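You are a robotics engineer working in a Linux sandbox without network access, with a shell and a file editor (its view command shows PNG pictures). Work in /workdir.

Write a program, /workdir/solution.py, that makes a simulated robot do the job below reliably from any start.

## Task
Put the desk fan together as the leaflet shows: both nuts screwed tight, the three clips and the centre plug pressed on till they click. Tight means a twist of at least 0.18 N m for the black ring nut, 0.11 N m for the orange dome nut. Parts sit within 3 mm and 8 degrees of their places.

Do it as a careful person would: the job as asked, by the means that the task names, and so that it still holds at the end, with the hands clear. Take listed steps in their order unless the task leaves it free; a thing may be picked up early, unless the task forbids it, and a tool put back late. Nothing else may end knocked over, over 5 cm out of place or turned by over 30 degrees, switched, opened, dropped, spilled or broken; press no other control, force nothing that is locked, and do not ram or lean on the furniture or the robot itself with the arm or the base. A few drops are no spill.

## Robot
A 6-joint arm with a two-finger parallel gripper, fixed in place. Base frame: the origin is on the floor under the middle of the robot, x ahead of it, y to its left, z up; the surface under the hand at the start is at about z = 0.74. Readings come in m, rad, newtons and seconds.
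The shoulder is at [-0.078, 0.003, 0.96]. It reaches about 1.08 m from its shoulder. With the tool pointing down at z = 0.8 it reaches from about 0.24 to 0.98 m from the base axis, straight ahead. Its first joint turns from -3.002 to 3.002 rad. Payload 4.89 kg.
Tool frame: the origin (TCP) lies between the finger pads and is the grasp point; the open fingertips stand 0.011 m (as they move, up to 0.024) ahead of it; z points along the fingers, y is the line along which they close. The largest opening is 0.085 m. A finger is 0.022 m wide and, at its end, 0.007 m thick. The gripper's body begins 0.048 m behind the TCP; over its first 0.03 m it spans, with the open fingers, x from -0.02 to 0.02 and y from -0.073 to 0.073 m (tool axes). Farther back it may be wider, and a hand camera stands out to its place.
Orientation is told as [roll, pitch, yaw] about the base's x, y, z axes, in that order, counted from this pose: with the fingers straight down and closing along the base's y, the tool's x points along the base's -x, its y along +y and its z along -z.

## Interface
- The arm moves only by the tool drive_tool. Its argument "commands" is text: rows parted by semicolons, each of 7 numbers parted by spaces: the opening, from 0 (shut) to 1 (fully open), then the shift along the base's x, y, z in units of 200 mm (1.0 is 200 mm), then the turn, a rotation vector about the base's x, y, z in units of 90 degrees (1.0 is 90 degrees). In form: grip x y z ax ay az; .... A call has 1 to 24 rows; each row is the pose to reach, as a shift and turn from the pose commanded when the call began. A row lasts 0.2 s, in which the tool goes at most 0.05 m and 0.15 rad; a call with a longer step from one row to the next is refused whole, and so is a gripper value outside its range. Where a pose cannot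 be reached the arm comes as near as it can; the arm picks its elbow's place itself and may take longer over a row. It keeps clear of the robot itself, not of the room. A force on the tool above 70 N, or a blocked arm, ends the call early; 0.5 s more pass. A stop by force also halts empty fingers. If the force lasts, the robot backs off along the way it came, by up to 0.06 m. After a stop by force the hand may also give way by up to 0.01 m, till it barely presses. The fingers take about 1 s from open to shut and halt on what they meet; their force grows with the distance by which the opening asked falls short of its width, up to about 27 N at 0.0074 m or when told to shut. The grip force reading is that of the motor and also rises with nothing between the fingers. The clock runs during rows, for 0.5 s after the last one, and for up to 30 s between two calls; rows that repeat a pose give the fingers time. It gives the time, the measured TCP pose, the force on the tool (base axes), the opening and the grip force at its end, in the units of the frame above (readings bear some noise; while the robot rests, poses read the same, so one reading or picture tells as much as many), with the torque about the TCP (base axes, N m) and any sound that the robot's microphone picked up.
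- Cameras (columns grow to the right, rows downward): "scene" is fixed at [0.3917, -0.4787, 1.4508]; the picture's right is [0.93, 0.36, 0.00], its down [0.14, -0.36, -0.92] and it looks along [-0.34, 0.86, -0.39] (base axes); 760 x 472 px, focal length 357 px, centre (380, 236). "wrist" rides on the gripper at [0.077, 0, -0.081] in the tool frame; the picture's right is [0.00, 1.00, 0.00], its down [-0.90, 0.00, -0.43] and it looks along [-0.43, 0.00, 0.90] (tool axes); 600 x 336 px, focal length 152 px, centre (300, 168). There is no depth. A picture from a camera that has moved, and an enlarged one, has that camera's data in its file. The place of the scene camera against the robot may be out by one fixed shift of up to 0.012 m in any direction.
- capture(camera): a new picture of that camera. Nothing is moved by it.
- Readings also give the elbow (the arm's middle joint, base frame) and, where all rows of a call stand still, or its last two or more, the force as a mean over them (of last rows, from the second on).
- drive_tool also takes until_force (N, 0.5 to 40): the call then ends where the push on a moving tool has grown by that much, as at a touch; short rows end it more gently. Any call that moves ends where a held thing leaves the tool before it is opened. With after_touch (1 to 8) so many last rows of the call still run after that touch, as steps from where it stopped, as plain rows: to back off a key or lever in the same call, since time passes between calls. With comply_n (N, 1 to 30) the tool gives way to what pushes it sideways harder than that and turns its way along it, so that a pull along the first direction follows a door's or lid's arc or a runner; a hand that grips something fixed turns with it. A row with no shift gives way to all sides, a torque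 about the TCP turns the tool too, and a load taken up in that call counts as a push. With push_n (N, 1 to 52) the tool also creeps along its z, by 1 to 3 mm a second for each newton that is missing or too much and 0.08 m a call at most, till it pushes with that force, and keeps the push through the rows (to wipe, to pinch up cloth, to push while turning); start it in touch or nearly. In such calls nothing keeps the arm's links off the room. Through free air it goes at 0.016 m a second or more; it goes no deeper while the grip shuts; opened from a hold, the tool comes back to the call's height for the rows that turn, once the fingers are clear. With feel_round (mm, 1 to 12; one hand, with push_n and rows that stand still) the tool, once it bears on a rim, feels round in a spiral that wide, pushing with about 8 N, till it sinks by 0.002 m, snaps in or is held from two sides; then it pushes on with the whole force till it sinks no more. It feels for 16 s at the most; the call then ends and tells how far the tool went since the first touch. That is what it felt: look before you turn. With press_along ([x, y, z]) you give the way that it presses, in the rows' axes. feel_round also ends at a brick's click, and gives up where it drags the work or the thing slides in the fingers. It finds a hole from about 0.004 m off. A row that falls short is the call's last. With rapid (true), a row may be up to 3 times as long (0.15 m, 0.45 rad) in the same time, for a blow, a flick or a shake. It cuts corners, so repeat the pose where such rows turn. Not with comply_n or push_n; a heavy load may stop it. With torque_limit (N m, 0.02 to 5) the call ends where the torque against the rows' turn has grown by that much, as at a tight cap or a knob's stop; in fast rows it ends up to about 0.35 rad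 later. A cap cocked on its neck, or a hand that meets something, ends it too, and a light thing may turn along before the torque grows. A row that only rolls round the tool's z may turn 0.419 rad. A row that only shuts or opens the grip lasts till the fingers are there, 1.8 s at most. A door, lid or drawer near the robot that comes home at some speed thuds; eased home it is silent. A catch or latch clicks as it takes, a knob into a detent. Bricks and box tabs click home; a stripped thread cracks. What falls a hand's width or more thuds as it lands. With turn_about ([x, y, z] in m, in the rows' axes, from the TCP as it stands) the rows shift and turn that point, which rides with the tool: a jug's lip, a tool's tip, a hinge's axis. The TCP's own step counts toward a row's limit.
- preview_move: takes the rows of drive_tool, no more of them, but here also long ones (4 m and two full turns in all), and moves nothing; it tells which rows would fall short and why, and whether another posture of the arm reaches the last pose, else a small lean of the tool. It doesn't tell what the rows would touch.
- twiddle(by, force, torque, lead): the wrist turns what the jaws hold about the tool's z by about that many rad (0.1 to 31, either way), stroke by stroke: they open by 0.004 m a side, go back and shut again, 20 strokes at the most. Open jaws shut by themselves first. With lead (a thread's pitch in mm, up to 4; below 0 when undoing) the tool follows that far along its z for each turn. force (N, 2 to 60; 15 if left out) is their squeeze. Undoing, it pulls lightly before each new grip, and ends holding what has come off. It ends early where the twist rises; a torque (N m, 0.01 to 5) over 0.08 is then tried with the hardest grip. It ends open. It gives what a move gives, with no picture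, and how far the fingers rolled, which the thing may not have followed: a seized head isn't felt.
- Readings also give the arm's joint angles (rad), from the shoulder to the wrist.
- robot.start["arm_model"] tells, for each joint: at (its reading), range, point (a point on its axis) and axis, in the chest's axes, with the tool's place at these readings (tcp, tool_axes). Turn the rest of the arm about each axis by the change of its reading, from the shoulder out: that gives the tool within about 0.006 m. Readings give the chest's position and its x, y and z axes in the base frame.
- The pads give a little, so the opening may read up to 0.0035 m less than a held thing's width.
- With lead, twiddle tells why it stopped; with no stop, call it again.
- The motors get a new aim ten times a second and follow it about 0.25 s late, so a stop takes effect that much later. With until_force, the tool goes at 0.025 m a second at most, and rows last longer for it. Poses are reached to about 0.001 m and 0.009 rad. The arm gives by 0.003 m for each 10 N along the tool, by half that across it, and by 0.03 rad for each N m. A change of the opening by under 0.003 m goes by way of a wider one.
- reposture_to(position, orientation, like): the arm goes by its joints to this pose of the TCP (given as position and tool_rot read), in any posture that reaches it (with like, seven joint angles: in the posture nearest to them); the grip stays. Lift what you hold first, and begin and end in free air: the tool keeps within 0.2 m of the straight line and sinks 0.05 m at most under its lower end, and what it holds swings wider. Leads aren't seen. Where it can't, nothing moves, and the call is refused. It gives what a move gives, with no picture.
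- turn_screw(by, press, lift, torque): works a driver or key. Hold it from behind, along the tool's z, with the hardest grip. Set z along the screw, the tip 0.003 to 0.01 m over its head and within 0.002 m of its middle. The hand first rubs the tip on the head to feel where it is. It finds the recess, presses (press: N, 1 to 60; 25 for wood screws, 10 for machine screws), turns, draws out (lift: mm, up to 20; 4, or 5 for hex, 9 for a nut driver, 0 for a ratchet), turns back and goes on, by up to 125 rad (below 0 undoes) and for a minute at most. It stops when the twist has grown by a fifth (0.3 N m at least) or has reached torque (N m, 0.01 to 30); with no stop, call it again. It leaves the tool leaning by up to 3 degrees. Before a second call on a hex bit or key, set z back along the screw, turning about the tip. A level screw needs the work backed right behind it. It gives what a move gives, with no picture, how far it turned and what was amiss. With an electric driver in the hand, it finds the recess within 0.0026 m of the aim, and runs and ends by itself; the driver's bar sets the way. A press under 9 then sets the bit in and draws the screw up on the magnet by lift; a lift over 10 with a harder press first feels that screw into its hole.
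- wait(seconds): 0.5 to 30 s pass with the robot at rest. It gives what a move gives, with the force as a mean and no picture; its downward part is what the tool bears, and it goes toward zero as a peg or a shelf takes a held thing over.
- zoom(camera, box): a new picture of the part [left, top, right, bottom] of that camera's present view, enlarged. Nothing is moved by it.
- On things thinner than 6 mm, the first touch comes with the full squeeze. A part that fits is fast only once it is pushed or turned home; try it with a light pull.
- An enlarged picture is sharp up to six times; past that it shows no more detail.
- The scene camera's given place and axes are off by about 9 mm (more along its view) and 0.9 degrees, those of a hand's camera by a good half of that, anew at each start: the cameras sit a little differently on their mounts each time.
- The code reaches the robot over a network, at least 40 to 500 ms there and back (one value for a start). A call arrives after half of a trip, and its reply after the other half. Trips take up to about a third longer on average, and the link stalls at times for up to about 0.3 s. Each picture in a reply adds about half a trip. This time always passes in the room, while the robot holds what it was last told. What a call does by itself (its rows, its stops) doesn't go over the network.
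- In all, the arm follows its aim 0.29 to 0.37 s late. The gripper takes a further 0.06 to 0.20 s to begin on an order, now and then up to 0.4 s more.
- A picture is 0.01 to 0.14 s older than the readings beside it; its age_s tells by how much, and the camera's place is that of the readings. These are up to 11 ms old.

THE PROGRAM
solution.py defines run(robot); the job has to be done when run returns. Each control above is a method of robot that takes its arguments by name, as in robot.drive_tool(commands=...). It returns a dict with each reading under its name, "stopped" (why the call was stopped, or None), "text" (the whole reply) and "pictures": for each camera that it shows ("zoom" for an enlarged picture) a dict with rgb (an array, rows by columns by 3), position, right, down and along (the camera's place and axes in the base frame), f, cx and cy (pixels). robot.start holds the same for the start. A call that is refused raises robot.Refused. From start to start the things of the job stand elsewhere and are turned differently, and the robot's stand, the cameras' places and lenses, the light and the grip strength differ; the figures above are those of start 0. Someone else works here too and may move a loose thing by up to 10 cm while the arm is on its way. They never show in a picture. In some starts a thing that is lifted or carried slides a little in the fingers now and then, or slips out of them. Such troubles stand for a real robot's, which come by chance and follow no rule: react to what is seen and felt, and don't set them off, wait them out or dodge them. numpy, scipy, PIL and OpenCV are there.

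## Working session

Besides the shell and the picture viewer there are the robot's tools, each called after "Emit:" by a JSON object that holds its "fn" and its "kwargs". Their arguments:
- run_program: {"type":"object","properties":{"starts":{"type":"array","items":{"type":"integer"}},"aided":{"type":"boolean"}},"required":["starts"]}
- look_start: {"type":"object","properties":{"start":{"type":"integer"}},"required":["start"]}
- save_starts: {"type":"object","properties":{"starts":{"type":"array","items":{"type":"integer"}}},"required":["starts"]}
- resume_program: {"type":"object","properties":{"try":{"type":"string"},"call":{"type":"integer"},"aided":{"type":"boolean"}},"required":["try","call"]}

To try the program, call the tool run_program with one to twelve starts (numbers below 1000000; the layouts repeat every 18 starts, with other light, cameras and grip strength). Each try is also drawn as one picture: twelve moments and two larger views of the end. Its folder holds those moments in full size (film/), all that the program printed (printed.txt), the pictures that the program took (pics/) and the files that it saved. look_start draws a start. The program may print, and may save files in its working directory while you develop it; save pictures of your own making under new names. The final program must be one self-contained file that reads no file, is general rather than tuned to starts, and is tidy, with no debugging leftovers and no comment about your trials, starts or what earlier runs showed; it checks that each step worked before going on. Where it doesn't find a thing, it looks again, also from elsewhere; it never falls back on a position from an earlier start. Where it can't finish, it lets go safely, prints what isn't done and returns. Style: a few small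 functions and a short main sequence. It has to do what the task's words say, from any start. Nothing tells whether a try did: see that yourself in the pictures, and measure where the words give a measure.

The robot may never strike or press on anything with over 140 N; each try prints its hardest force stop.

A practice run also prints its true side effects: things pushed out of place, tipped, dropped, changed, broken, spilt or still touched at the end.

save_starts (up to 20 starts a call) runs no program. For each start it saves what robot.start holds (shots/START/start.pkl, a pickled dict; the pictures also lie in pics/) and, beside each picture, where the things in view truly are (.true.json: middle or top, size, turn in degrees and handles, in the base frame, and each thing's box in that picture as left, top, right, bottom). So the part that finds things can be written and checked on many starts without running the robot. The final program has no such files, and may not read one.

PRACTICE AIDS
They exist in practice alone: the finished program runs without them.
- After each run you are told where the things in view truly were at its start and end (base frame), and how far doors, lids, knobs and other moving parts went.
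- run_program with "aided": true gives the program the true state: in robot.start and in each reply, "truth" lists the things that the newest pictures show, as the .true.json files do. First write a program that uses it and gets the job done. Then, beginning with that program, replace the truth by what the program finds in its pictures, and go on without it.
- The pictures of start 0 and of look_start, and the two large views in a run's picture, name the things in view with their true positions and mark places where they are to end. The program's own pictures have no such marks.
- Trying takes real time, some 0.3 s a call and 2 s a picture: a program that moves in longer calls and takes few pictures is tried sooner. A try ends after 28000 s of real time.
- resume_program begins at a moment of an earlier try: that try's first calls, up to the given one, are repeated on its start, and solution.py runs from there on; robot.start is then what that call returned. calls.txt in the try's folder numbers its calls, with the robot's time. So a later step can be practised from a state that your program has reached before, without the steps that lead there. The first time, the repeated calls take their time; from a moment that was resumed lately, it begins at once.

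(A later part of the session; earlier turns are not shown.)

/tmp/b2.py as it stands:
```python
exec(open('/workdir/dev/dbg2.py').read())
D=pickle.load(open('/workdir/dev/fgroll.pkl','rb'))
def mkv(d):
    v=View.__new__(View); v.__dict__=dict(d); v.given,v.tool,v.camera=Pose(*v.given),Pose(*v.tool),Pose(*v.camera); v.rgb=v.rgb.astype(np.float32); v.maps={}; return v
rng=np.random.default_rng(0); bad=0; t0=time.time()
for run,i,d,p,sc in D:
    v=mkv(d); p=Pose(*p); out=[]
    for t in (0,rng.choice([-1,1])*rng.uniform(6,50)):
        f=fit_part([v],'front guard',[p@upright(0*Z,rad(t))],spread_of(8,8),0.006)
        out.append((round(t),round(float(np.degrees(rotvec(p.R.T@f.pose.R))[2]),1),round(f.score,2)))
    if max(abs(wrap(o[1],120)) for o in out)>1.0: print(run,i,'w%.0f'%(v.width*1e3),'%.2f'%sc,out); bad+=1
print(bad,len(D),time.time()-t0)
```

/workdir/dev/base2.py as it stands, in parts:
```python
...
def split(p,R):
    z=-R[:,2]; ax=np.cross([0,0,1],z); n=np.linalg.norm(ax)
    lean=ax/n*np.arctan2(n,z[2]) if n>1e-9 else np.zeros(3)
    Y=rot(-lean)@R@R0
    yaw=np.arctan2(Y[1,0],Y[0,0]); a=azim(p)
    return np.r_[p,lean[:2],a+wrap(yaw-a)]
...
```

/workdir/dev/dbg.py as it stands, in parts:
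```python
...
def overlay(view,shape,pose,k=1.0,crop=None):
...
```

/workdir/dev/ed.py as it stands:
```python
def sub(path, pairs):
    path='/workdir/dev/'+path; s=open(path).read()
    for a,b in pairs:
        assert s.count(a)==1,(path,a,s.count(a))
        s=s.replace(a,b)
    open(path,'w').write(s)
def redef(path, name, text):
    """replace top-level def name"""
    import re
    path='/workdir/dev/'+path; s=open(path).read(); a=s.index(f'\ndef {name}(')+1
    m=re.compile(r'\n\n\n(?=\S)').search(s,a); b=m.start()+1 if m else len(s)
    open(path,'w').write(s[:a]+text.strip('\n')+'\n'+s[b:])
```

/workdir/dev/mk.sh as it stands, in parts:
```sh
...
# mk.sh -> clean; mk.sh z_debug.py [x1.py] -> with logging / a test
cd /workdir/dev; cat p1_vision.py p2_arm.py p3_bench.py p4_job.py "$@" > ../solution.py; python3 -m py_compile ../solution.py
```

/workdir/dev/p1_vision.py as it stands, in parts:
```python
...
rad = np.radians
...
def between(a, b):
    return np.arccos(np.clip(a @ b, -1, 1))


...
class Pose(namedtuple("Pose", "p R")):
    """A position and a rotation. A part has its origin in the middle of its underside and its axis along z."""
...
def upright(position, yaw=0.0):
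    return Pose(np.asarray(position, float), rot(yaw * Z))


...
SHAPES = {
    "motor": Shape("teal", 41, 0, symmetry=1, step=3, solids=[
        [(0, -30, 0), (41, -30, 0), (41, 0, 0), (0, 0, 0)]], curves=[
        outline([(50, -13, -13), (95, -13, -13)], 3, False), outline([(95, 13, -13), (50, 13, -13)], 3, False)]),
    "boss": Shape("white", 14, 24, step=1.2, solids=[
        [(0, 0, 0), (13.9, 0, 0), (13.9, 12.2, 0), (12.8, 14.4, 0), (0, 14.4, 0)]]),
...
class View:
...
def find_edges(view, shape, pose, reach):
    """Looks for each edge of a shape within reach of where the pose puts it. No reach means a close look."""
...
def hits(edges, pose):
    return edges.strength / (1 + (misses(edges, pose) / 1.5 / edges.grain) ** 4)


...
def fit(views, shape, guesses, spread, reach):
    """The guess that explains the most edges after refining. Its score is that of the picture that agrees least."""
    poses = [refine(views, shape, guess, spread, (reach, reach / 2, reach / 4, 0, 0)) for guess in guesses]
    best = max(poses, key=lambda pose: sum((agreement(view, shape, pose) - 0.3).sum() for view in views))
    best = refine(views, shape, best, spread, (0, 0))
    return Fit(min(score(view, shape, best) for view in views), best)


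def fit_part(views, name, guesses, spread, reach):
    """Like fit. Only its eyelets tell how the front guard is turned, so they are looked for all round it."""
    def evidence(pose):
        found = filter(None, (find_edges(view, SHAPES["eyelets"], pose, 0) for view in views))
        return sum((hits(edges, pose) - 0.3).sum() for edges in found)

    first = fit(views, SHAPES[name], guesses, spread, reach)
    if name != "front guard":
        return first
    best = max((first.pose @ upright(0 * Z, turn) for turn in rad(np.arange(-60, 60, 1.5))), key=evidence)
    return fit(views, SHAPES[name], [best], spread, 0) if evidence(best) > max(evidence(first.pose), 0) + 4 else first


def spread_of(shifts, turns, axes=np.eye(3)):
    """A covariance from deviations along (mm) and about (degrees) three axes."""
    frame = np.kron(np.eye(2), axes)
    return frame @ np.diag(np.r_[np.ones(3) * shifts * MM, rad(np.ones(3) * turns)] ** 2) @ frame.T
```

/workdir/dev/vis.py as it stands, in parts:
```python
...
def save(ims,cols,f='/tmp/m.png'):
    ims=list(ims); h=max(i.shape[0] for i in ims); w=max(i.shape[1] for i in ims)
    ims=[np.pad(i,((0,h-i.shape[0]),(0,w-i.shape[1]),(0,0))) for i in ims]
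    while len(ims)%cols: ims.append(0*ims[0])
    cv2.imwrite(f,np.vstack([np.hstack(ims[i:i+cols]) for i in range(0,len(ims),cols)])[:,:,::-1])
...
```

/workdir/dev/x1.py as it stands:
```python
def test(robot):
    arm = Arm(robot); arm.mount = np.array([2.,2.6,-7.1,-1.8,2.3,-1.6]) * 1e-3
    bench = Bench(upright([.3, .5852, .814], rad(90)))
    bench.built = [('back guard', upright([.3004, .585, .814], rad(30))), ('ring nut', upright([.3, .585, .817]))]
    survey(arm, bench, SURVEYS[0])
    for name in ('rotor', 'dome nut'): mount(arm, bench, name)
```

```bash
cd /workdir/dev; cat > /tmp/b3.py <<'E'
exec(open('/tmp/b2.py').read().split('rng=')[0])
def ev(v,p):
    e=find_edges(v,SHAPES['eyelets'],p,0); return 0 if e is None else (hits(e,p)-.3).sum()
T=np.arange(-60,60,1.5); ims=[]
for (run,i,t) in (('018_start63',118,21),('018_start64',92,33),('018_start64',93,0),('018_start64',93,-43),('023_start75',129,38),('024_start93',88,12)):
    d,p=[(d,p) for r,k,d,p,sc in D if r==run and k==i][0]; v=mkv(d); p=Pose(*p)
    f=fit([v],SHAPES['front guard'],[p@upright(0*Z,rad(t))],spread_of(8,8),0.006)
    s=np.array([ev(v,f.pose@upright(0*Z,rad(x))) for x in T]); k=np.argsort(-s)[:3]
    s0=np.array([ev(v,p@upright(0*Z,rad(x))) for x in T]); k0=np.argsort(-s0)[:3]
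    print(run,i,t,'d',((f.pose.p-p.p)*1e3).round(1),'tilt %.1f'%np.degrees(between(f.pose.axis,p.axis)),'at0 %.1f'%s[40],(T[k]+t),s[k].round(1),'| orig',T[k0],s0[k0].round(1))
    ims.append(cv2.resize(overlay(v,SHAPES['front guard'],f.pose,1),(700,392)))
from PIL import Image
Image.fromarray(np.vstack([np.hstack(ims[:2]),np.hstack(ims[2:4]),np.hstack(ims[4:])])).save('/tmp/m.png')
E
python3 /tmp/b3.py
```

```text
018_start63 118 21 d [ 0.4 -0.3 -2.4] tilt 1.7 at0 -30.7 [ 0.   1.5 -1.5] [ -0.6 -14.  -14. ] | orig [ 0.   3.  -1.5] [ -0.6 -11.5 -12. ]
018_start64 92 33 d [-0.2 -0.3  0.8] tilt 0.0 at0 -21.3 [ 0.  -1.5  1.5] [ 1.8 -1.7 -5.2] | orig [0.  1.5 6. ] [14.5 -4.9 -5.7]
018_start64 93 0 d [-0.   0.1 -0. ] tilt 0.0 at0 -7.5 [ 7.5 13.5  6. ] [ 8.4 -2.  -3.5] | orig [ 7.5  6.  13.5] [ 3.6  0.  -1.2]
018_start64 93 -43 d [-0. -0. -0.] tilt 0.0 at0 -13.3 [6.5 9.5 5. ] [ 8.9 -1.5 -2.3] | orig [ 7.5  6.  13.5] [ 3.6  0.  -1.2]
023_start75 129 38 d [ 0.   0.  -0.1] tilt 0.0 at0 -24.0 [ 0.5  6.5 -1. ] [13.1 -1.7 -4.4] | orig [0.  6.  4.5] [17.7 -1.7 -6.1]
024_start93 88 12 d [0.  0.1 0.4] tilt 1.1 at0 0.0 [ 0.   1.5 10.5] [7.5 2.3 0. ] | orig [ 0.   1.5 12. ] [13.9  2.4  0. ]
```

View /tmp/m.png

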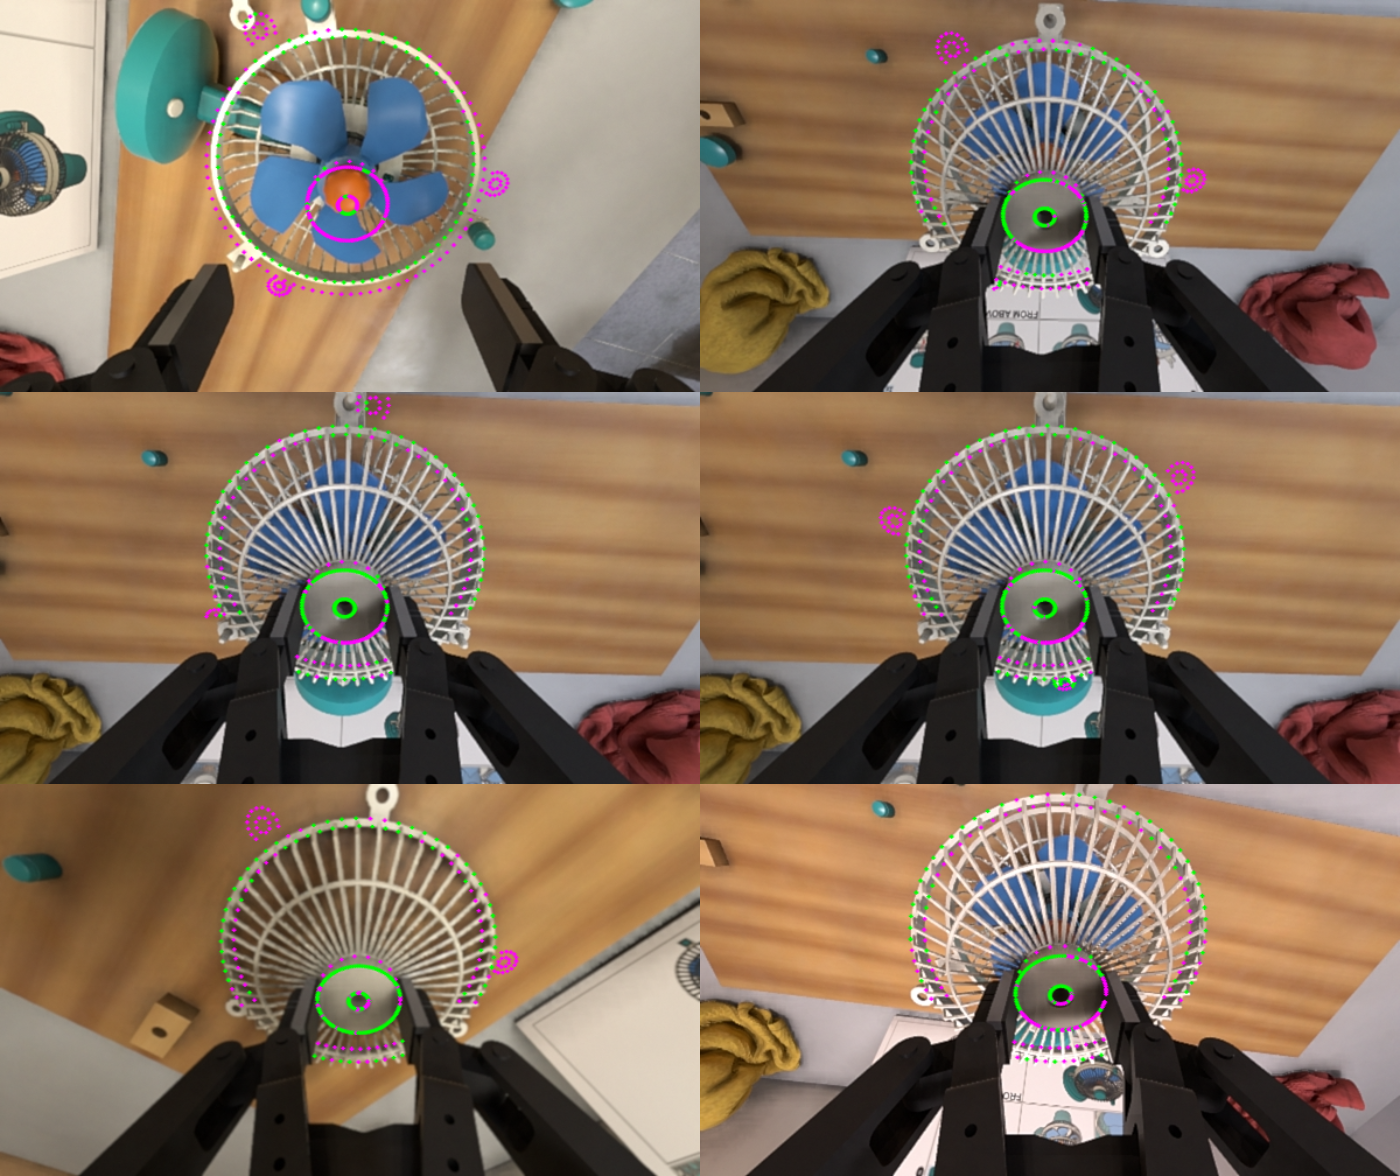

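```bash
cd /workdir/dev; python3 - <<'E'
exec(open('ed.py').read())
sub('p1_vision.py',[
('''rad(np.arange(-60, 60, 1.5))), key=evidence)''','''rad(np.arange(-60, 60))), key=evidence)'''),
('''evidence(best) > max(evidence(first.pose), 0) + 4 else''','''evidence(best) > evidence(first.pose) + 4 else'''),
])
E
python3 /tmp/b2.py; cat mk.sh; cat xplan.py | head -60
```

```text
018_start64 93 w43 0.53 [(0, 6.9, np.float64(0.58)), (-43, 6.9, np.float64(0.59))]
024_start93 88 w41 0.54 [(0, 0.0, np.float64(0.53)), (12, 12.4, np.float64(0.5))]
024_start98 84 w39 0.42 [(0, 9.9, np.float64(0.52)), (39, 10.0, np.float64(0.55))]
024_start98 85 w39 0.42 [(0, 9.7, np.float64(0.47)), (27, 9.7, np.float64(0.5))]
024_start98 86 w85 0.62 [(0, 9.6, np.float64(0.68)), (44, 9.6, np.float64(0.69))]
024_start98 87 w85 0.66 [(0, 9.7, np.float64(0.7)), (-19, 9.8, np.float64(0.71))]
024_start98 97 w85 0.62 [(0, 11.0, np.float64(0.69)), (40, 11.0, np.float64(0.69))]
7 192 177.00019884109497
#!/bin/bash
# mk.sh -> clean; mk.sh z_debug.py [x1.py] -> with logging / a test
cd /workdir/dev; cat p1_vision.py p2_arm.py p3_bench.py p4_job.py "$@" > ../solution.py; python3 -m py_compile ../solution.py
B, N, R, D = ('b',), ('n',), ('r',), ('d',)
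PLANS = {
 0: [('b', 90, 50), N, ('r', 'flip')],
 1: [('b', 70, 30), ('n', 'flip'), ('r', 60)],
 2: [B, N, R, ('d', 'skip'), ('f', 75, 130)],
 3: [('b', 110, 60), ('n', 40), ('r', 100, 40)],
 5: [B, N, R, ('d', 60)],
 7: [B, ('n', 60), ('r', 'flip'), ('d', 'skip'), ('f', 100)],
 9: [B, N, R, ('d', 135), ('f', 55)],
 11: [B, N, R, ('d', 'skip'), ('f', 'flip')],
 12: [B, N, ('r', 80), ('d', 'skip'), ('f', 110, 50)],
 13: [B, N, R, ('d', 25)],
 14: [B, ('n', 'flip'), ('r', 120, 30), ('d', 'skip'), ('f', 85)],
 16: [B, N, R, ('d', 45), ('f', 150)],
}
```

```bash
cd /workdir/dev; awk 'length>120' p*.py; ./mk.sh z_debug.py
```

```text
(no output)
```

Emit:
{"fn": "run_program", "kwargs": {"starts": [98,99,110,111,112,114,116,117,118,120,123,125]}}

```text
start 98: the program ran to its end; ended at 1049 s after 439 calls; force stops 0; side effects: none; picture: runs/025_start98/film.png
truly, at the start (base frame, m): back guard middle [0.088, 0.662, 0.779], turned 20.0 degrees; blue rotor middle [-0.116, 0.494, 0.765], turned -178.0 degrees; front guard middle [0.476, 0.663, 0.774], turned 177.0 degrees; black ring nut middle [0.072, 0.486, 0.759], turned 83.0 degrees; orange dome nut middle [0.336, 0.425, 0.749], turned -135.0 degrees; teal stud clip middle [0.659, 0.434, 0.748], turned -168.0 degrees; teal stud clip middle [0.625, 0.533, 0.76], turned -57.0 degrees; teal stud clip middle [0.78, 0.584, 0.748], turned -139.0 degrees; teal centre plug middle [0.689, 0.524, 0.763], turned 135.0 degrees; fan body middle [0.3, 0.635, 0.812], turned 0.0 degrees; fan kit board middle [0.3, 0.62, 0.772], turned 0.0 degrees; fan leaflet middle [0.3, 0.897, 0.873], turned 0.0 degrees
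truly, at the end (base frame, m): back guard middle [0.299, 0.578, 0.841], turned -2.0 degrees; blue rotor middle [0.296, 0.584, 0.851], turned 142.0 degrees; front guard middle [0.293, 0.592, 0.876], turned -122.0 degrees; black ring nut middle [0.299, 0.587, 0.824], turned 64.0 degrees; teal stud clip middle [0.296, 0.49, 0.866], turned -107.0 degrees; teal stud clip middle [0.385, 0.632, 0.866], turned -99.0 degrees; teal stud clip middle [0.218, 0.638, 0.866], turned 162.0 degrees; teal centre plug middle [0.3, 0.587, 0.899], turned 157.0 degrees; fan body middle [0.301, 0.637, 0.812], turned -2.0 degrees; fan kit board middle [0.3, 0.62, 0.772], turned 0.0 degrees; fan leaflet middle [0.3, 0.897, 0.873], turned 0.0 degrees
The fan is put together.

start 99: the program ran to its end; ended at 1093 s after 487 calls; force stops 6, the hardest at 84 N; side effects: none; picture: runs/025_start99/film.png
truly, at the start (base frame, m): back guard middle [0.238, 0.612, 0.779], turned 20.0 degrees; blue rotor middle [0.023, 0.426, 0.765], turned 12.0 degrees; front guard middle [0.689, 0.599, 0.774], turned 102.0 degrees; black ring nut middle [0.245, 0.44, 0.759], turned 43.0 degrees; orange dome nut middle [0.531, 0.705, 0.76], turned -166.0 degrees; teal stud clip middle [0.861, 0.583, 0.76], turned 168.0 degrees; teal stud clip middle [0.465, 0.443, 0.76], turned 106.0 degrees; teal stud clip middle [0.53, 0.517, 0.76], turned 152.0 degrees; teal centre plug middle [0.623, 0.416, 0.763], turned 142.0 degrees
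truly, at the end (base frame, m): back guard middle [0.449, 0.524, 0.841], turned -2.0 degrees; blue rotor middle [0.446, 0.536, 0.851], turned 65.0 degrees; front guard middle [0.441, 0.537, 0.876], turned -122.0 degrees; black ring nut middle [0.449, 0.533, 0.824], turned 38.0 degrees; teal stud clip middle [0.367, 0.584, 0.866], turned 164.0 degrees; teal stud clip middle [0.445, 0.436, 0.866], turned 164.0 degrees; teal stud clip middle [0.534, 0.578, 0.866], turned 57.0 degrees; teal centre plug middle [0.449, 0.533, 0.899], turned 157.0 degrees; fan body middle [0.45, 0.583, 0.812], turned -1.0 degrees; fan kit board middle [0.45, 0.57, 0.772], turned 0.0 degrees; fan leaflet middle [0.45, 0.847, 0.873], turned 0.0 degrees
The fan is put together.

start 110: the program ran to its end; ended at 821 s after 380 calls; force stops 0; side effects: none; picture: runs/025_start110/film.png
truly, at the start (base frame, m): back guard middle [0.188, 0.612, 0.779], turned 20.0 degrees; blue rotor middle [0.119, 0.378, 0.757], turned 159.0 degrees; front guard middle [0.568, 0.622, 0.774], turned -90.0 degrees; black ring nut middle [0.254, 0.368, 0.747], turned -22.0 degrees; orange dome nut middle [0.832, 0.482, 0.76], turned -91.0 degrees; teal stud clip middle [0.422, 0.427, 0.76], turned 61.0 degrees; teal stud clip middle [0.618, 0.369, 0.748], turned 46.0 degrees; teal stud clip middle [0.791, 0.422, 0.76], turned 147.0 degrees; teal centre plug middle [0.808, 0.59, 0.763], turned 78.0 degrees; fan body middle [0.4, 0.585, 0.812], turned 0.0 degrees; fan kit board middle [0.4, 0.57, 0.772], turned 0.0 degrees; fan leaflet middle [0.4, 0.847, 0.873], turned 0.0 degrees
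truly, at the end (base frame, m): back guard middle [0.402, 0.527, 0.841], turned 0.0 degrees; blue rotor middle [0.398, 0.533, 0.851], turned 146.0 degrees; front guard middle [0.394, 0.54, 0.876], turned -120.0 degrees; black ring nut middle [0.401, 0.536, 0.824], turned -91.0 degrees; teal stud clip middle [0.401, 0.439, 0.866], turned 118.0 degrees; teal stud clip middle [0.319, 0.585, 0.866], turned -8.0 degrees; teal stud clip middle [0.486, 0.584, 0.866], turned -30.0 degrees; teal centre plug middle [0.402, 0.536, 0.899], turned 94.0 degrees; fan body middle [0.402, 0.586, 0.812], turned 0.0 degrees; fan kit board middle [0.4, 0.57, 0.772], turned 0.0 degrees; fan leaflet middle [0.4, 0.847, 0.873], turned 0.0 degrees
The fan is put together.

start 111: the program ran to its end; ended at 1162 s after 522 calls; force stops 0; side effects: none; picture: runs/025_start111/film.png
truly, at the start (base frame, m): back guard middle [0.53, 0.476, 0.779], turned -25.0 degrees; blue rotor middle [0.28, 0.415, 0.759], turned -50.0 degrees; front guard middle [0.863, 0.157, 0.774], turned 140.0 degrees; black ring nut middle [0.518, 0.163, 0.747], turned 51.0 degrees; orange dome nut middle [0.822, -0.055, 0.76], turned 123.0 degrees; teal stud clip middle [0.629, 0.122, 0.76], turned -49.0 degrees; teal centre plug middle [0.694, -0.016, 0.751], turned 108.0 degrees
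truly, at the end (base frame, m): back guard middle [0.618, 0.268, 0.841], turned -47.0 degrees; blue rotor middle [0.63, 0.274, 0.851], turned -75.0 degrees; front guard middle [0.624, 0.282, 0.876], turned -167.0 degrees; black ring nut middle [0.626, 0.274, 0.824], turned 37.0 degrees; teal stud clip middle [0.554, 0.208, 0.866], turned -52.0 degrees; teal stud clip middle [0.717, 0.245, 0.866], turned -128.0 degrees; teal stud clip middle [0.604, 0.368, 0.866], turned 14.0 degrees; teal centre plug middle [0.625, 0.273, 0.899], turned 100.0 degrees; fan body middle [0.662, 0.308, 0.812], turned -47.0 degrees; fan kit board middle [0.651, 0.297, 0.772], turned -45.0 degrees; fan leaflet middle [0.846, 0.493, 0.873], turned -45.0 degrees
The fan is put together.

start 112: the program ran to its end; ended at 953 s after 452 calls; force stops 0; side effects: none; picture: runs/025_start112/film.png
truly, at the start (base frame, m): back guard middle [0.188, 0.662, 0.779], turned 20.0 degrees; blue rotor middle [-0.001, 0.45, 0.763], turned -89.0 degrees; front guard middle [0.613, 0.661, 0.774], turned -15.0 degrees; black ring nut middle [0.305, 0.415, 0.747], turned 22.0 degrees; orange dome nut middle [0.564, 0.423, 0.748], turned 71.0 degrees; teal stud clip middle [0.485, 0.43, 0.748], turned -43.0 degrees; teal stud clip middle [0.68, 0.435, 0.748], turned -33.0 degrees; teal stud clip middle [0.72, 0.407, 0.747], turned -159.0 degrees; teal centre plug middle [0.622, 0.437, 0.751], turned 170.0 degrees
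truly, at the end (base frame, m): back guard middle [0.4, 0.577, 0.841], turned -1.0 degrees; blue rotor middle [0.402, 0.583, 0.851], turned -133.0 degrees; front guard middle [0.4, 0.577, 0.876], turned -1.0 degrees; black ring nut middle [0.4, 0.586, 0.824], turned 27.0 degrees; teal stud clip middle [0.317, 0.635, 0.866], turned -103.0 degrees; teal stud clip middle [0.399, 0.489, 0.866], turned 37.0 degrees; teal stud clip middle [0.485, 0.633, 0.866], turned 108.0 degrees; teal centre plug middle [0.4, 0.585, 0.899], turned 165.0 degrees; fan body middle [0.401, 0.636, 0.812], turned -1.0 degrees; fan kit board middle [0.4, 0.62, 0.772], turned 0.0 degrees; fan leaflet middle [0.366, 0.899, 0.873], turned -1.0 degrees
The fan is put together.

start 114: the program ran to its end; ended at 818 s after 395 calls; force stops 0; side effects: none; picture: runs/025_start114/film.png
truly, at the start (base frame, m): back guard middle [0.088, 0.612, 0.779], turned 20.0 degrees; blue rotor middle [-0.054, 0.494, 0.765], turned 0.0 degrees; front guard middle [0.508, 0.611, 0.774], turned 112.0 degrees; black ring nut middle [0.324, 0.398, 0.755], turned 142.0 degrees; orange dome nut middle [0.224, 0.428, 0.76], turned -103.0 degrees; teal stud clip middle [0.482, 0.431, 0.76], turned 44.0 degrees; teal stud clip middle [0.581, 0.393, 0.748], turned -54.0 degrees; teal stud clip middle [0.436, 0.379, 0.748], turned -115.0 degrees; teal centre plug middle [0.725, 0.466, 0.763], turned 70.0 degrees
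truly, at the end (base frame, m): back guard middle [0.298, 0.524, 0.841], turned -2.0 degrees; blue rotor middle [0.302, 0.536, 0.851], turned -29.0 degrees; front guard middle [0.306, 0.536, 0.876], turned 118.0 degrees; black ring nut middle [0.299, 0.533, 0.824], turned 149.0 degrees; teal stud clip middle [0.217, 0.584, 0.866], turned -17.0 degrees; teal stud clip middle [0.384, 0.578, 0.866], turned 74.0 degrees; teal stud clip middle [0.295, 0.436, 0.866], turned -52.0 degrees; teal centre plug middle [0.299, 0.532, 0.899], turned 90.0 degrees; fan body middle [0.3, 0.583, 0.812], turned -2.0 degrees; fan kit board middle [0.3, 0.57, 0.772], turned 0.0 degrees; fan leaflet middle [0.277, 0.849, 0.873], turned -1.0 degrees
The fan is put together.

start 116: the program ran to its end; ended at 1118 s after 480 calls; force stops 0; side effects: none; picture: runs/025_start116/film.png
truly, at the start (base frame, m): back guard middle [0.088, 0.662, 0.779], turned 20.0 degrees; blue rotor middle [-0.116, 0.494, 0.765], turned -178.0 degrees; front guard middle [0.476, 0.663, 0.774], turned 177.0 degrees; black ring nut middle [0.072, 0.486, 0.759], turned 83.0 degrees; orange dome nut middle [0.336, 0.425, 0.749], turned -135.0 degrees; teal stud clip middle [0.659, 0.434, 0.748], turned -168.0 degrees; teal stud clip middle [0.625, 0.533, 0.76], turned -57.0 degrees; teal stud clip middle [0.78, 0.584, 0.748], turned -139.0 degrees; teal centre plug middle [0.689, 0.524, 0.763], turned 135.0 degrees; fan body middle [0.3, 0.635, 0.812], turned 0.0 degrees; fan kit board middle [0.3, 0.62, 0.772], turned 0.0 degrees
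truly, at the end (base frame, m): back guard middle [0.301, 0.575, 0.841], turned 1.0 degrees; blue rotor middle [0.303, 0.58, 0.851], turned -143.0 degrees; front guard middle [0.293, 0.588, 0.876], turned -119.0 degrees; black ring nut middle [0.301, 0.583, 0.824], turned 60.0 degrees; teal stud clip middle [0.303, 0.487, 0.866], turned -104.0 degrees; teal stud clip middle [0.384, 0.634, 0.866], turned -11.0 degrees; teal stud clip middle [0.216, 0.63, 0.866], turned 163.0 degrees; teal centre plug middle [0.301, 0.584, 0.899], turned 156.0 degrees; fan body middle [0.3, 0.633, 0.812], turned 2.0 degrees; fan kit board middle [0.3, 0.62, 0.772], turned 0.0 degrees; fan leaflet middle [0.3, 0.897, 0.873], turned 0.0 degrees
The fan is put together.

start 117: the program ran to its end; ended at 1012 s after 426 calls; force stops 0; side effects: none; picture: runs/025_start117/film.png
truly, at the start (base frame, m): back guard middle [0.238, 0.612, 0.779], turned 20.0 degrees; blue rotor middle [0.023, 0.426, 0.765], turned 12.0 degrees; front guard middle [0.69, 0.598, 0.774], turned 102.0 degrees; black ring nut middle [0.245, 0.44, 0.759], turned 43.0 degrees; orange dome nut middle [0.531, 0.705, 0.76], turned -166.0 degrees; teal stud clip middle [0.465, 0.443, 0.76], turned 106.0 degrees; teal stud clip middle [0.53, 0.517, 0.76], turned 152.0 degrees; teal centre plug middle [0.623, 0.416, 0.763], turned 141.0 degrees; fan body middle [0.45, 0.585, 0.812], turned 0.0 degrees; fan kit board middle [0.45, 0.57, 0.772], turned 0.0 degrees
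truly, at the end (base frame, m): back guard middle [0.45, 0.524, 0.841], turned 0.0 degrees; blue rotor middle [0.452, 0.537, 0.851], turned -17.0 degrees; front guard middle [0.458, 0.538, 0.876], turned 120.0 degrees; black ring nut middle [0.45, 0.533, 0.824], turned 35.0 degrees; teal stud clip middle [0.45, 0.437, 0.866], turned -71.0 degrees; teal stud clip middle [0.533, 0.582, 0.866], turned -79.0 degrees; teal stud clip middle [0.366, 0.581, 0.866], turned 99.0 degrees; teal centre plug middle [0.45, 0.534, 0.899], turned 152.0 degrees; fan body middle [0.449, 0.583, 0.812], turned 0.0 degrees; fan kit board middle [0.45, 0.57, 0.772], turned 0.0 degrees; fan leaflet middle [0.45, 0.847, 0.873], turned 0.0 degrees
The fan is put together.

start 118: the program ran to its end; ended at 1047 s after 455 calls; force stops 0; side effects: none; picture: runs/025_start118/film.png
truly, at the start (base frame, m): back guard middle [0.188, 0.662, 0.779], turned 20.0 degrees; blue rotor middle [0.046, 0.544, 0.765], turned 0.0 degrees; front guard middle [0.577, 0.665, 0.774], turned 80.0 degrees; black ring nut middle [0.504, 0.427, 0.747], turned 117.0 degrees; orange dome nut middle [0.346, 0.473, 0.76], turned -58.0 degrees; teal centre plug middle [0.799, 0.635, 0.763], turned -92.0 degrees; fan body middle [0.4, 0.635, 0.812], turned 0.0 degrees; fan kit board middle [0.4, 0.62, 0.772], turned 0.0 degrees; fan leaflet middle [0.4, 0.897, 0.873], turned 0.0 degrees
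truly, at the end (base frame, m): back guard middle [0.399, 0.576, 0.841], turned -1.0 degrees; blue rotor middle [0.402, 0.588, 0.851], turned -29.0 degrees; front guard middle [0.407, 0.59, 0.876], turned 119.0 degrees; black ring nut middle [0.399, 0.585, 0.824], turned 101.0 degrees; teal stud clip middle [0.397, 0.489, 0.866], turned 27.0 degrees; teal stud clip middle [0.483, 0.632, 0.866], turned 35.0 degrees; teal stud clip middle [0.316, 0.635, 0.866], turned 128.0 degrees; teal centre plug middle [0.399, 0.586, 0.899], turned -82.0 degrees; fan body middle [0.399, 0.635, 0.812], turned 0.0 degrees; fan kit board middle [0.4, 0.62, 0.772], turned 0.0 degrees; fan leaflet middle [0.4, 0.897, 0.873], turned 0.0 degrees
The fan is put together.

start 120: the program ran to its end; ended at 897 s after 443 calls; force stops 0; side effects: none; picture: runs/025_start120/film.png
truly, at the start (base frame, m): back guard middle [0.238, 0.612, 0.779], turned 20.0 degrees; blue rotor middle [0.096, 0.494, 0.765], turned 0.0 degrees; front guard middle [0.706, 0.628, 0.774], turned 5.0 degrees; black ring nut middle [0.385, 0.43, 0.759], turned -80.0 degrees; orange dome nut middle [0.481, 0.713, 0.76], turned -157.0 degrees; teal stud clip middle [0.559, 0.427, 0.76], turned 144.0 degrees; teal centre plug middle [0.533, 0.376, 0.751], turned -149.0 degrees
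truly, at the end (base frame, m): back guard middle [0.448, 0.524, 0.841], turned -2.0 degrees; blue rotor middle [0.451, 0.536, 0.851], turned -30.0 degrees; front guard middle [0.448, 0.524, 0.876], turned -2.0 degrees; black ring nut middle [0.449, 0.533, 0.824], turned -66.0 degrees; teal stud clip middle [0.446, 0.436, 0.866], turned 34.0 degrees; teal stud clip middle [0.366, 0.583, 0.866], turned -41.0 degrees; teal stud clip middle [0.533, 0.579, 0.866], turned -108.0 degrees; teal centre plug middle [0.448, 0.532, 0.899], turned -159.0 degrees; fan body middle [0.45, 0.583, 0.812], turned -1.0 degrees; fan kit board middle [0.45, 0.57, 0.772], turned 0.0 degrees; fan leaflet middle [0.45, 0.847, 0.873], turned 0.0 degrees
The fan is put together.

start 123: the program ran to its end; ended at 828 s after 394 calls; force stops 0; side effects: none; picture: runs/025_start123/film.png
truly, at the start (base frame, m): back guard middle [0.83, -0.318, 0.779], turned -115.0 degrees; blue rotor middle [0.92, -0.075, 0.763], turned 32.0 degrees; front guard middle [0.555, -0.584, 0.774], turned -141.0 degrees; black ring nut middle [0.501, -0.372, 0.759], turned -118.0 degrees; orange dome nut middle [0.263, -0.559, 0.748], turned -153.0 degrees; teal stud clip middle [0.38, -0.463, 0.747], turned -132.0 degrees; teal stud clip middle [0.382, -0.431, 0.748], turned 92.0 degrees; teal stud clip middle [0.393, -0.735, 0.76], turned -139.0 degrees; teal centre plug middle [0.341, -0.78, 0.751], turned 48.0 degrees
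truly, at the end (base frame, m): back guard middle [0.622, -0.408, 0.841], turned -135.0 degrees; blue rotor middle [0.632, -0.413, 0.851], turned -61.0 degrees; front guard middle [0.622, -0.409, 0.876], turned -135.0 degrees; black ring nut middle [0.628, -0.414, 0.824], turned -93.0 degrees; teal stud clip middle [0.56, -0.346, 0.866], turned 135.0 degrees; teal stud clip middle [0.602, -0.507, 0.866], turned -123.0 degrees; teal stud clip middle [0.721, -0.39, 0.866], turned 137.0 degrees; teal centre plug middle [0.628, -0.415, 0.899], turned 127.0 degrees; fan body middle [0.663, -0.449, 0.812], turned -135.0 degrees; fan kit board middle [0.651, -0.439, 0.772], turned -135.0 degrees; fan leaflet middle [0.846, -0.634, 0.873], turned -135.0 degrees
The fan is put together.

start 125: the program ran to its end; ended at 1129 s after 493 calls; force stops 0; side effects: none; picture: runs/025_start125/film.png
truly, at the start (base frame, m): back guard middle [0.138, 0.612, 0.779], turned 20.0 degrees; blue rotor middle [-0.062, 0.416, 0.765], turned -91.0 degrees; front guard middle [0.534, 0.603, 0.774], turned 94.0 degrees; black ring nut middle [-0.024, 0.532, 0.759], turned 13.0 degrees; orange dome nut middle [0.702, 0.641, 0.76], turned -46.0 degrees; teal stud clip middle [0.361, 0.434, 0.76], turned -122.0 degrees; teal stud clip middle [0.783, 0.505, 0.76], turned -175.0 degrees; teal stud clip middle [0.518, 0.382, 0.748], turned 22.0 degrees; teal centre plug middle [0.614, 0.395, 0.751], turned -56.0 degrees; fan body middle [0.35, 0.585, 0.812], turned 0.0 degrees; fan kit board middle [0.35, 0.57, 0.772], turned 0.0 degrees
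truly, at the end (base frame, m): back guard middle [0.348, 0.527, 0.841], turned -2.0 degrees; blue rotor middle [0.351, 0.532, 0.851], turned -132.0 degrees; front guard middle [0.356, 0.541, 0.876], turned 118.0 degrees; black ring nut middle [0.349, 0.536, 0.824], turned -20.0 degrees; teal stud clip middle [0.434, 0.581, 0.866], turned 53.0 degrees; teal stud clip middle [0.267, 0.588, 0.866], turned 126.0 degrees; teal stud clip middle [0.345, 0.44, 0.866], turned 46.0 degrees; teal centre plug middle [0.348, 0.537, 0.899], turned -93.0 degrees; fan body middle [0.35, 0.586, 0.812], turned -2.0 degrees; fan kit board middle [0.35, 0.57, 0.772], turned 0.0 degrees; fan leaflet middle [0.35, 0.847, 0.873], turned 0.0 degrees
The fan is put together.
```

```bash
cd /workdir; python3 dev/an.py 025 2>&1 | cut -c1-700; grep -n "stops so far" runs/025_start99/log.txt | head -1; L=$(grep -n "stops so far" runs/025_start99/log.txt | head -1 | cut -d: -f1); sed -n "$((L-8)),$((L+40))p" runs/025_start99/log.txt | cut -c1-230
```

```text
025_start110 L2 t821 picks 10: 92 set_down => The fan is put together.
025_start111 L3 t1162 picks 15: 91 set_down; 434 dome nut p[821.4 -55.4 750.6] tilt[0. 0.] yaw4.7 slid [-3  0  3  0]; 753 !heard: thud/stopped in row 11: the held thing left the to; 753 clip p[706.9 98.3 752. ] tilt[-0. 0.] yaw-3.3 LOST w0.0; 753 clip p[706.9 98.3 752. ] tilt[-0. 0.] yaw-3.3 insert False; 753 clip p[706.9 98.3 752. ] tilt[-0. 0.] yaw-3.3 put_on False; 815 clip p[717. 245.1 858.3] tilt[0. 0.] yaw-9.5 pick False; 815 clip p[717. 245.1 858.3] tilt[0. 0.] yaw-9.5 put_on False; 930 set_down; 944 clip p[696.3 149.5 758.6] tilt[ 80.3 -35.5] yaw29.1 put_on False; 987 clip p[771.4 116.7 751.8] tilt[0. 0.] yaw-22.5 LOST w0.0062; 987 clip p[771.4 116.7 751.8] tilt[0.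 0.] yaw-22.5 inser
025_start112 L4 t953 picks 12: 323 !stopped in row 11: the held thing left the to; 323 rotor p[ -4.7 454.5 750.4] tilt[13.9 -0.1] yaw-9.2 LOST w0.0; 323 rotor p[ -4.7 454.5 750.4] tilt[13.9 -0.1] yaw-9.2 insert False; 323 rotor p[ -4.7 454.5 750.4] tilt[13.9 -0.1] yaw-9.2 put_on False; 592 !stopped in row 4: the held thing left the too; 595 front guard p[615.4 670.3 751.8] tilt[-0. -0.] yaw15.1 pick False; 595 front guard p[615.4 670.3 751.8] tilt[-0. -0.] yaw15.1 put_on False; 744 set_down; 754 clip p[722.9 400.2 747. ] tilt[-83.3 -32.6] yaw-22.8 put_on False; 937 press plug p[400.7 586.1 888.1] tilt[0. 0.] yaw87.7 => The fan is put together.
025_start114 L6 t818 picks 11: 90 set_down; 343 rotor p[-55.3 490.2 752. ] tilt[0.1 0.2] yaw79.4 pick False; 343 rotor p[-55.3 490.2 752. ] tilt[0.1 0.2] yaw79.4 put_on False => The fan is put together.
025_start116 L8 t1118 picks 14: 314 !stopped in row 18: the held thing left the to; 314 rotor p[-114.4 497.7 751.9] tilt[-0. 0.1] yaw45.1 LOST w0.0; 314 rotor p[-114.4 497.7 751.9] tilt[-0. 0.1] yaw45.1 insert False; 314 rotor p[-114.4 497.7 751.9] tilt[-0. 0.1] yaw45.1 put_on False; 314 survey; 466 set_down; 480 dome nut p[336.7 424.4 756.5] tilt[-16.5 178.2] yaw179.1 put_on False; 533 set_down; 546 dome nut p[347.8 387.4 757.1] tilt[ 62.1 167.7] yaw125.0 put_on False; 584 set_down; 595 dome nut p[363.7 366.3 752.2] tilt[-68.1 -55.8] yaw-9.4 put_on False; 922 clip p[625.7 532.5 752. ] tilt[0. 0.] yaw-3.1 LOST w0.0079; 922 clip p[625.7 532.5 752. ] tilt[0. 0.] yaw-3.1 insert False; 922 set_d
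025_start117 L9 t1012 picks 13: 93 set_down; 139 set_down; 174 back guard p[235.2 619.6 751.7] tilt[0. 0.1] yaw50.0 pick False; 174 back guard p[235.2 619.6 751.7] tilt[0. 0.1] yaw50.0 put_on False; 174 survey; 766 set_down; 776 clip p[861.4 582.6 751.6] tilt[0. 0.] yaw-21.9 put_on False => The fan is put together.
025_start118 L10 t1047 picks 13: 101 set_down; 147 clip p[386.1 488.2 751.9] tilt[0. 0.] yaw4.7 pick False; 189 set_down; 241 set_down; 753 front guard p[568.2 667. 752.4] tilt[ 0.1 -0.1] yaw110.3 slid [-5  0  2  6] => The fan is put together.
025_start120 L12 t897 picks 11: 91 set_down; 651 set_down; 661 clip p[812.2 348.5 746.3] tilt[-87.8 2.5] yaw2.5 put_on False => The fan is put together.
025_start123 L15 t828 picks 11: 96 set_down; 552 front guard p[ 561. -590.7 751.7] tilt[-0.1 0. ] yaw9.0 slid [-4 -2  0  5]; 608 set_down; 619 clip p[ 385.9 -468.7 746.6] tilt[-60.1 -65.1] yaw-5.0 put_on False => The fan is put together.
025_start125 L17 t1129 picks 15: 84 clip p[360.9 434. 752.2] tilt[0. 0.] yaw2.4 pick False; 127 set_down; 400 !stopped in row 7: the held thing left the too; 400 rotor p[-66. 417.5 751.8] tilt[0.1 0. ] yaw60.9 LOST w0.0; 400 rotor p[-66. 417.5 751.8] tilt[0.1 0. ] yaw60.9 insert False; 400 rotor p[-66. 417.5 751.8] tilt[0.1 0. ] yaw60.9 put_on False; 720 set_down; 733 clip p[517.5 382.1 756. ] tilt[ -77.9 -161.4] yaw99.9 put_on False; 794 set_down; 807 clip p[493.6 360.3 755.8] tilt[-179.6 8.3] yaw25.1 put_on False; 850 set_down; 866 clip p[453.6 359.8 746.2] tilt[81.5 34.8] yaw20.2 put_on False => The fan is put together.
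025_start98 L8 t1048 picks 13: 147 ring nut p[ 72.7 486.4 751.3] tilt[0. 0.] yaw2.1 pick False; 147 ring nut p[ 72.7 486.4 751.3] tilt[0. 0.] yaw2.1 put_on False; 454 set_down; 468 dome nut p[336.6 425.3 756. ] tilt[-176.4 29.1] yaw-13.8 put_on False; 508 set_down; 519 dome nut p[361.6 369.9 752.8] tilt[-88. -16.1] yaw-35.1 put_on False; 715 front guard p[475.4 655.5 752.1] tilt[ 0.2 -0.1] yaw87.3 slid [-1  0  5  2]; 840 clip p[625.6 533.2 751.9] tilt[-0. 0.] yaw-2.9 LOST w0.0096; 840 clip p[625.6 533.2 751.9] tilt[-0. 0.] yaw-2.9 insert False; 840 set_down; 851 clip p[625.6 533.2 751.9] tilt[-0. 0.] yaw-2.9 put_on False => The fan is put together.
025_start99 L9 t1093 picks 14: 95 set_down; 137 clip p[529.9 516.6 752. ] tilt[-0. 0.] yaw2.2 pick False; 195 set_down; 246 back guard p[234.6 619.7 751.7] tilt[-0. -0.] yaw49.9 slid [0 0 3 0]; 678 front guard p[617.4 580.3 751.8] tilt[-0. 0.1] yaw12.7 slid [-7  1  1  4]; 681 !stops so far: 1, the hardest at 70 N/stopped in row 1: the force on the tool passe; 682 !stops so far: 1, the hardest at 70 N; 684 !stops so far: 2, the hardest at 70 N/stopped in row 1: the force on the tool passe; 685 !stops so far: 2, the hardest at 70 N; 686 !stops so far: 2, the hardest at 70 N; 690 !stops so far: 2, the hardest at 70 N; 691 !stops so far: 2, the hardest at 70 N; 694 !stops so far: 3, the hardest 
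268:  681     ! p[453.5 533.8 956.9] lean[ 1. -2.] yaw60 w 0.0395 stops so far: 1, the hardest at 70 N / stopped in row 1: the force on the tool passed its limit at 70 N (the readings are from after the stop); the commanded pose is now
  669      fit front guard [86] 0.67 p[617.5 580.6 751.6] tilt[-0.2  0.1] yaw12.7  0.6s
  669     < check_grip True w 0.0426 [-0.3 -0.1 59.3] skew 0.2
  673    < pick True
  673    > insert
  678     > check_grip
  678      fit front guard [87] 0.39 p[454.5 540.7 896. ] tilt[ 3.2 -1.4] yaw28.5  0.6s
  678      fit front guard [87] 0.42 p[454.7 540.2 896.9] tilt[ 3.6 -2.7] yaw18.9  0.1s
  678     < check_grip True w 0.0395 [-7.1  0.6 60.3] skew 3.8
  681     ! p[453.5 533.8 956.9] lean[ 1. -2.] yaw60 w 0.0395 stops so far: 1, the hardest at 70 N / stopped in row 1: the force on the tool passed its limit at 70 N (the readings are from after the stop); the commanded pose is no
  682     ! p[453.3 534.6 956.3] lean[ 0. -1.] yaw60 w 0.0395 stops so far: 1, the hardest at 70 N
  684     ! p[452.4 533.9 956. ] lean[ 1. -2.] yaw60 w 0.0395 stops so far: 2, the hardest at 70 N / stopped in row 1: the force on the tool passed its limit at 70 N (the readings are from after the stop); the commanded pose is no
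  685     ! p[453.  534.8 955.4] lean[ 1. -2.] yaw60 w 0.0395 stops so far: 2, the hardest at 70 N
  686     ! p[453.3 535.  955.8] lean[ 1. -2.] yaw60 w 0.0395 stops so far: 2, the hardest at 70 N / stopped in row 3: the force on the tool changed by as much as was asked; the commanded pose now lies on the row's line, as far al
  686     > check_grip
  686      fit front guard [88] 0.45 p[459.  544.4 894.9] tilt[ 6.2 -2.8] yaw26.6  0.7s
  686     < check_grip True w 0.0395 [-9.2  1.2 61.3] skew 5.3
  690     ! p[452.1 535.2 960.2] lean[ 1. -2.] yaw60 w 0.0395 stops so far: 2, the hardest at 70 N
  691     ! p[452.3 535.9 957.1] lean[-1. -2.] yaw62 w 0.0395 stops so far: 2, the hardest at 70 N
  691     > check_grip
  691      fit front guard [89] 0.45 p[457.7 543.7 895.5] tilt[ 4.9 -3.3] yaw24.2  0.6s
  691     < check_grip True w 0.0395 [-10.    0.7  61.6] skew 6.0
  694     ! p[454.4 535.5 957.7] lean[-2. -2.] yaw64 w 0.0395 stops so far: 3, the hardest at 70 N / stopped in row 3: the force on the tool passed its limit at 70 N (the readings are from after the stop); the commanded pose is no
  694     ! p[454.2 534.7 956.7] lean[-1. -2.] yaw66 w 0.0395 stops so far: 3, the hardest at 70 N
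  696     ! p[453.3 535.6 956.6] lean[-2. -2.] yaw67 w 0.0395 stops so far: 3, the hardest at 70 N
  697     ! p[454.4 537.5 956.8] lean[-2. -1.] yaw67 w 0.0395 stops so far: 4, the hardest at 84 N / stopped in row 1: the force on the tool passed its limit at 84 N (the readings are from after the stop); the commanded pose is no
  698     ! p[452.9 536.5 956.2] lean[-1. -2.] yaw67 w 0.0395 stops so far: 4, the hardest at 84 N
  699     ! p[452.7 536.2 956.5] lean[-1. -1.] yaw67 w 0.0395 stops so far: 4, the hardest at 84 N / stopped in row 3: the force on the tool changed by as much as was asked; the commanded pose now lies on the row's line, as far al
  699     > check_grip
  699      fit front guard [90] 0.41 p[456.9 544.2 894.9] tilt[ 4.4 -2.2] yaw25.6  0.5s
  699     < check_grip True w 0.0395 [-9.6  1.1 61.4] skew 5.3
  702     ! p[453.5 537.  960.7] lean[-1. -1.] yaw67 w 0.0395 stops so far: 4, the hardest at 84 N
  704     ! p[452.4 534.9 956.2] lean[-1. -2.] yaw69 w 0.0395 stops so far: 4, the hardest at 84 N
  704     > check_grip
  704      fit front guard [91] 0.38 p[458.3 546.6 891.2] tilt[ 5. -3.] yaw26.7  0.6s
  704      fit front guard [91] 0.42 p[458.8 545.8 892.5] tilt[ 5.6 -4.7] yaw20.4  0.1s
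  704     < check_grip True w 0.0395 [-13.   -0.1  63.6] skew 7.4
  706     ! p[453.4 535.4 957.6] lean[-2. -1.] yaw75 w 0.0399 stops so far: 5, the hardest at 84 N / stopped in row 4: the force on the tool passed its limit at 70 N (the readings are from after the stop); the commanded pose is no
  707     ! p[454.9 534.8 956.7] lean[-2. -0.] yaw77 w 0.0399 stops so far: 5, the hardest at 84 N
  708     ! p[454.7 534.8 956.4] lean[-2. -0.] yaw78 w 0.0399 stops so far: 5, the hardest at 84 N
  709     ! p[453.8 534.7 957.3] lean[-2. -0.] yaw78 w 0.0399 stops so far: 6, the hardest at 84 N / stopped in row 1: the force on the tool passed its limit at 79 N (the readings are from after the stop); the commanded pose is no
  710     ! p[453.7 536.2 956.8] lean[-2. -1.] yaw78 w 0.0399 stops so far: 6, the hardest at 84 N
  712     ! p[453.9 536.4 957.4] lean[-2. -0.] yaw78 w 0.0399 stops so far: 6, the hardest at 84 N / stopped in row 5: the force on the tool changed by as much as was asked; the commanded pose now lies on the row's line, as far al
  712     > check_grip
  712      fit front guard [92] 0.44 p[456.5 547.2 892.2] tilt[ 3.5 -0.7] yaw23.9  0.6s
  712     < check_grip True w 0.0399 [-13.8   0.7  64.8] skew 6.1
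  715     ! p[454.9 536.4 960.9] lean[-2. -0.] yaw78 w 0.0399 stops so far: 6, the hardest at 84 N
  717     ! p[451.5 533.7 957.1] lean[-1. -2.] yaw83 w 0.0399 stops so far: 6, the hardest at 84 N
  717    < insert False
  717    > set_down
```

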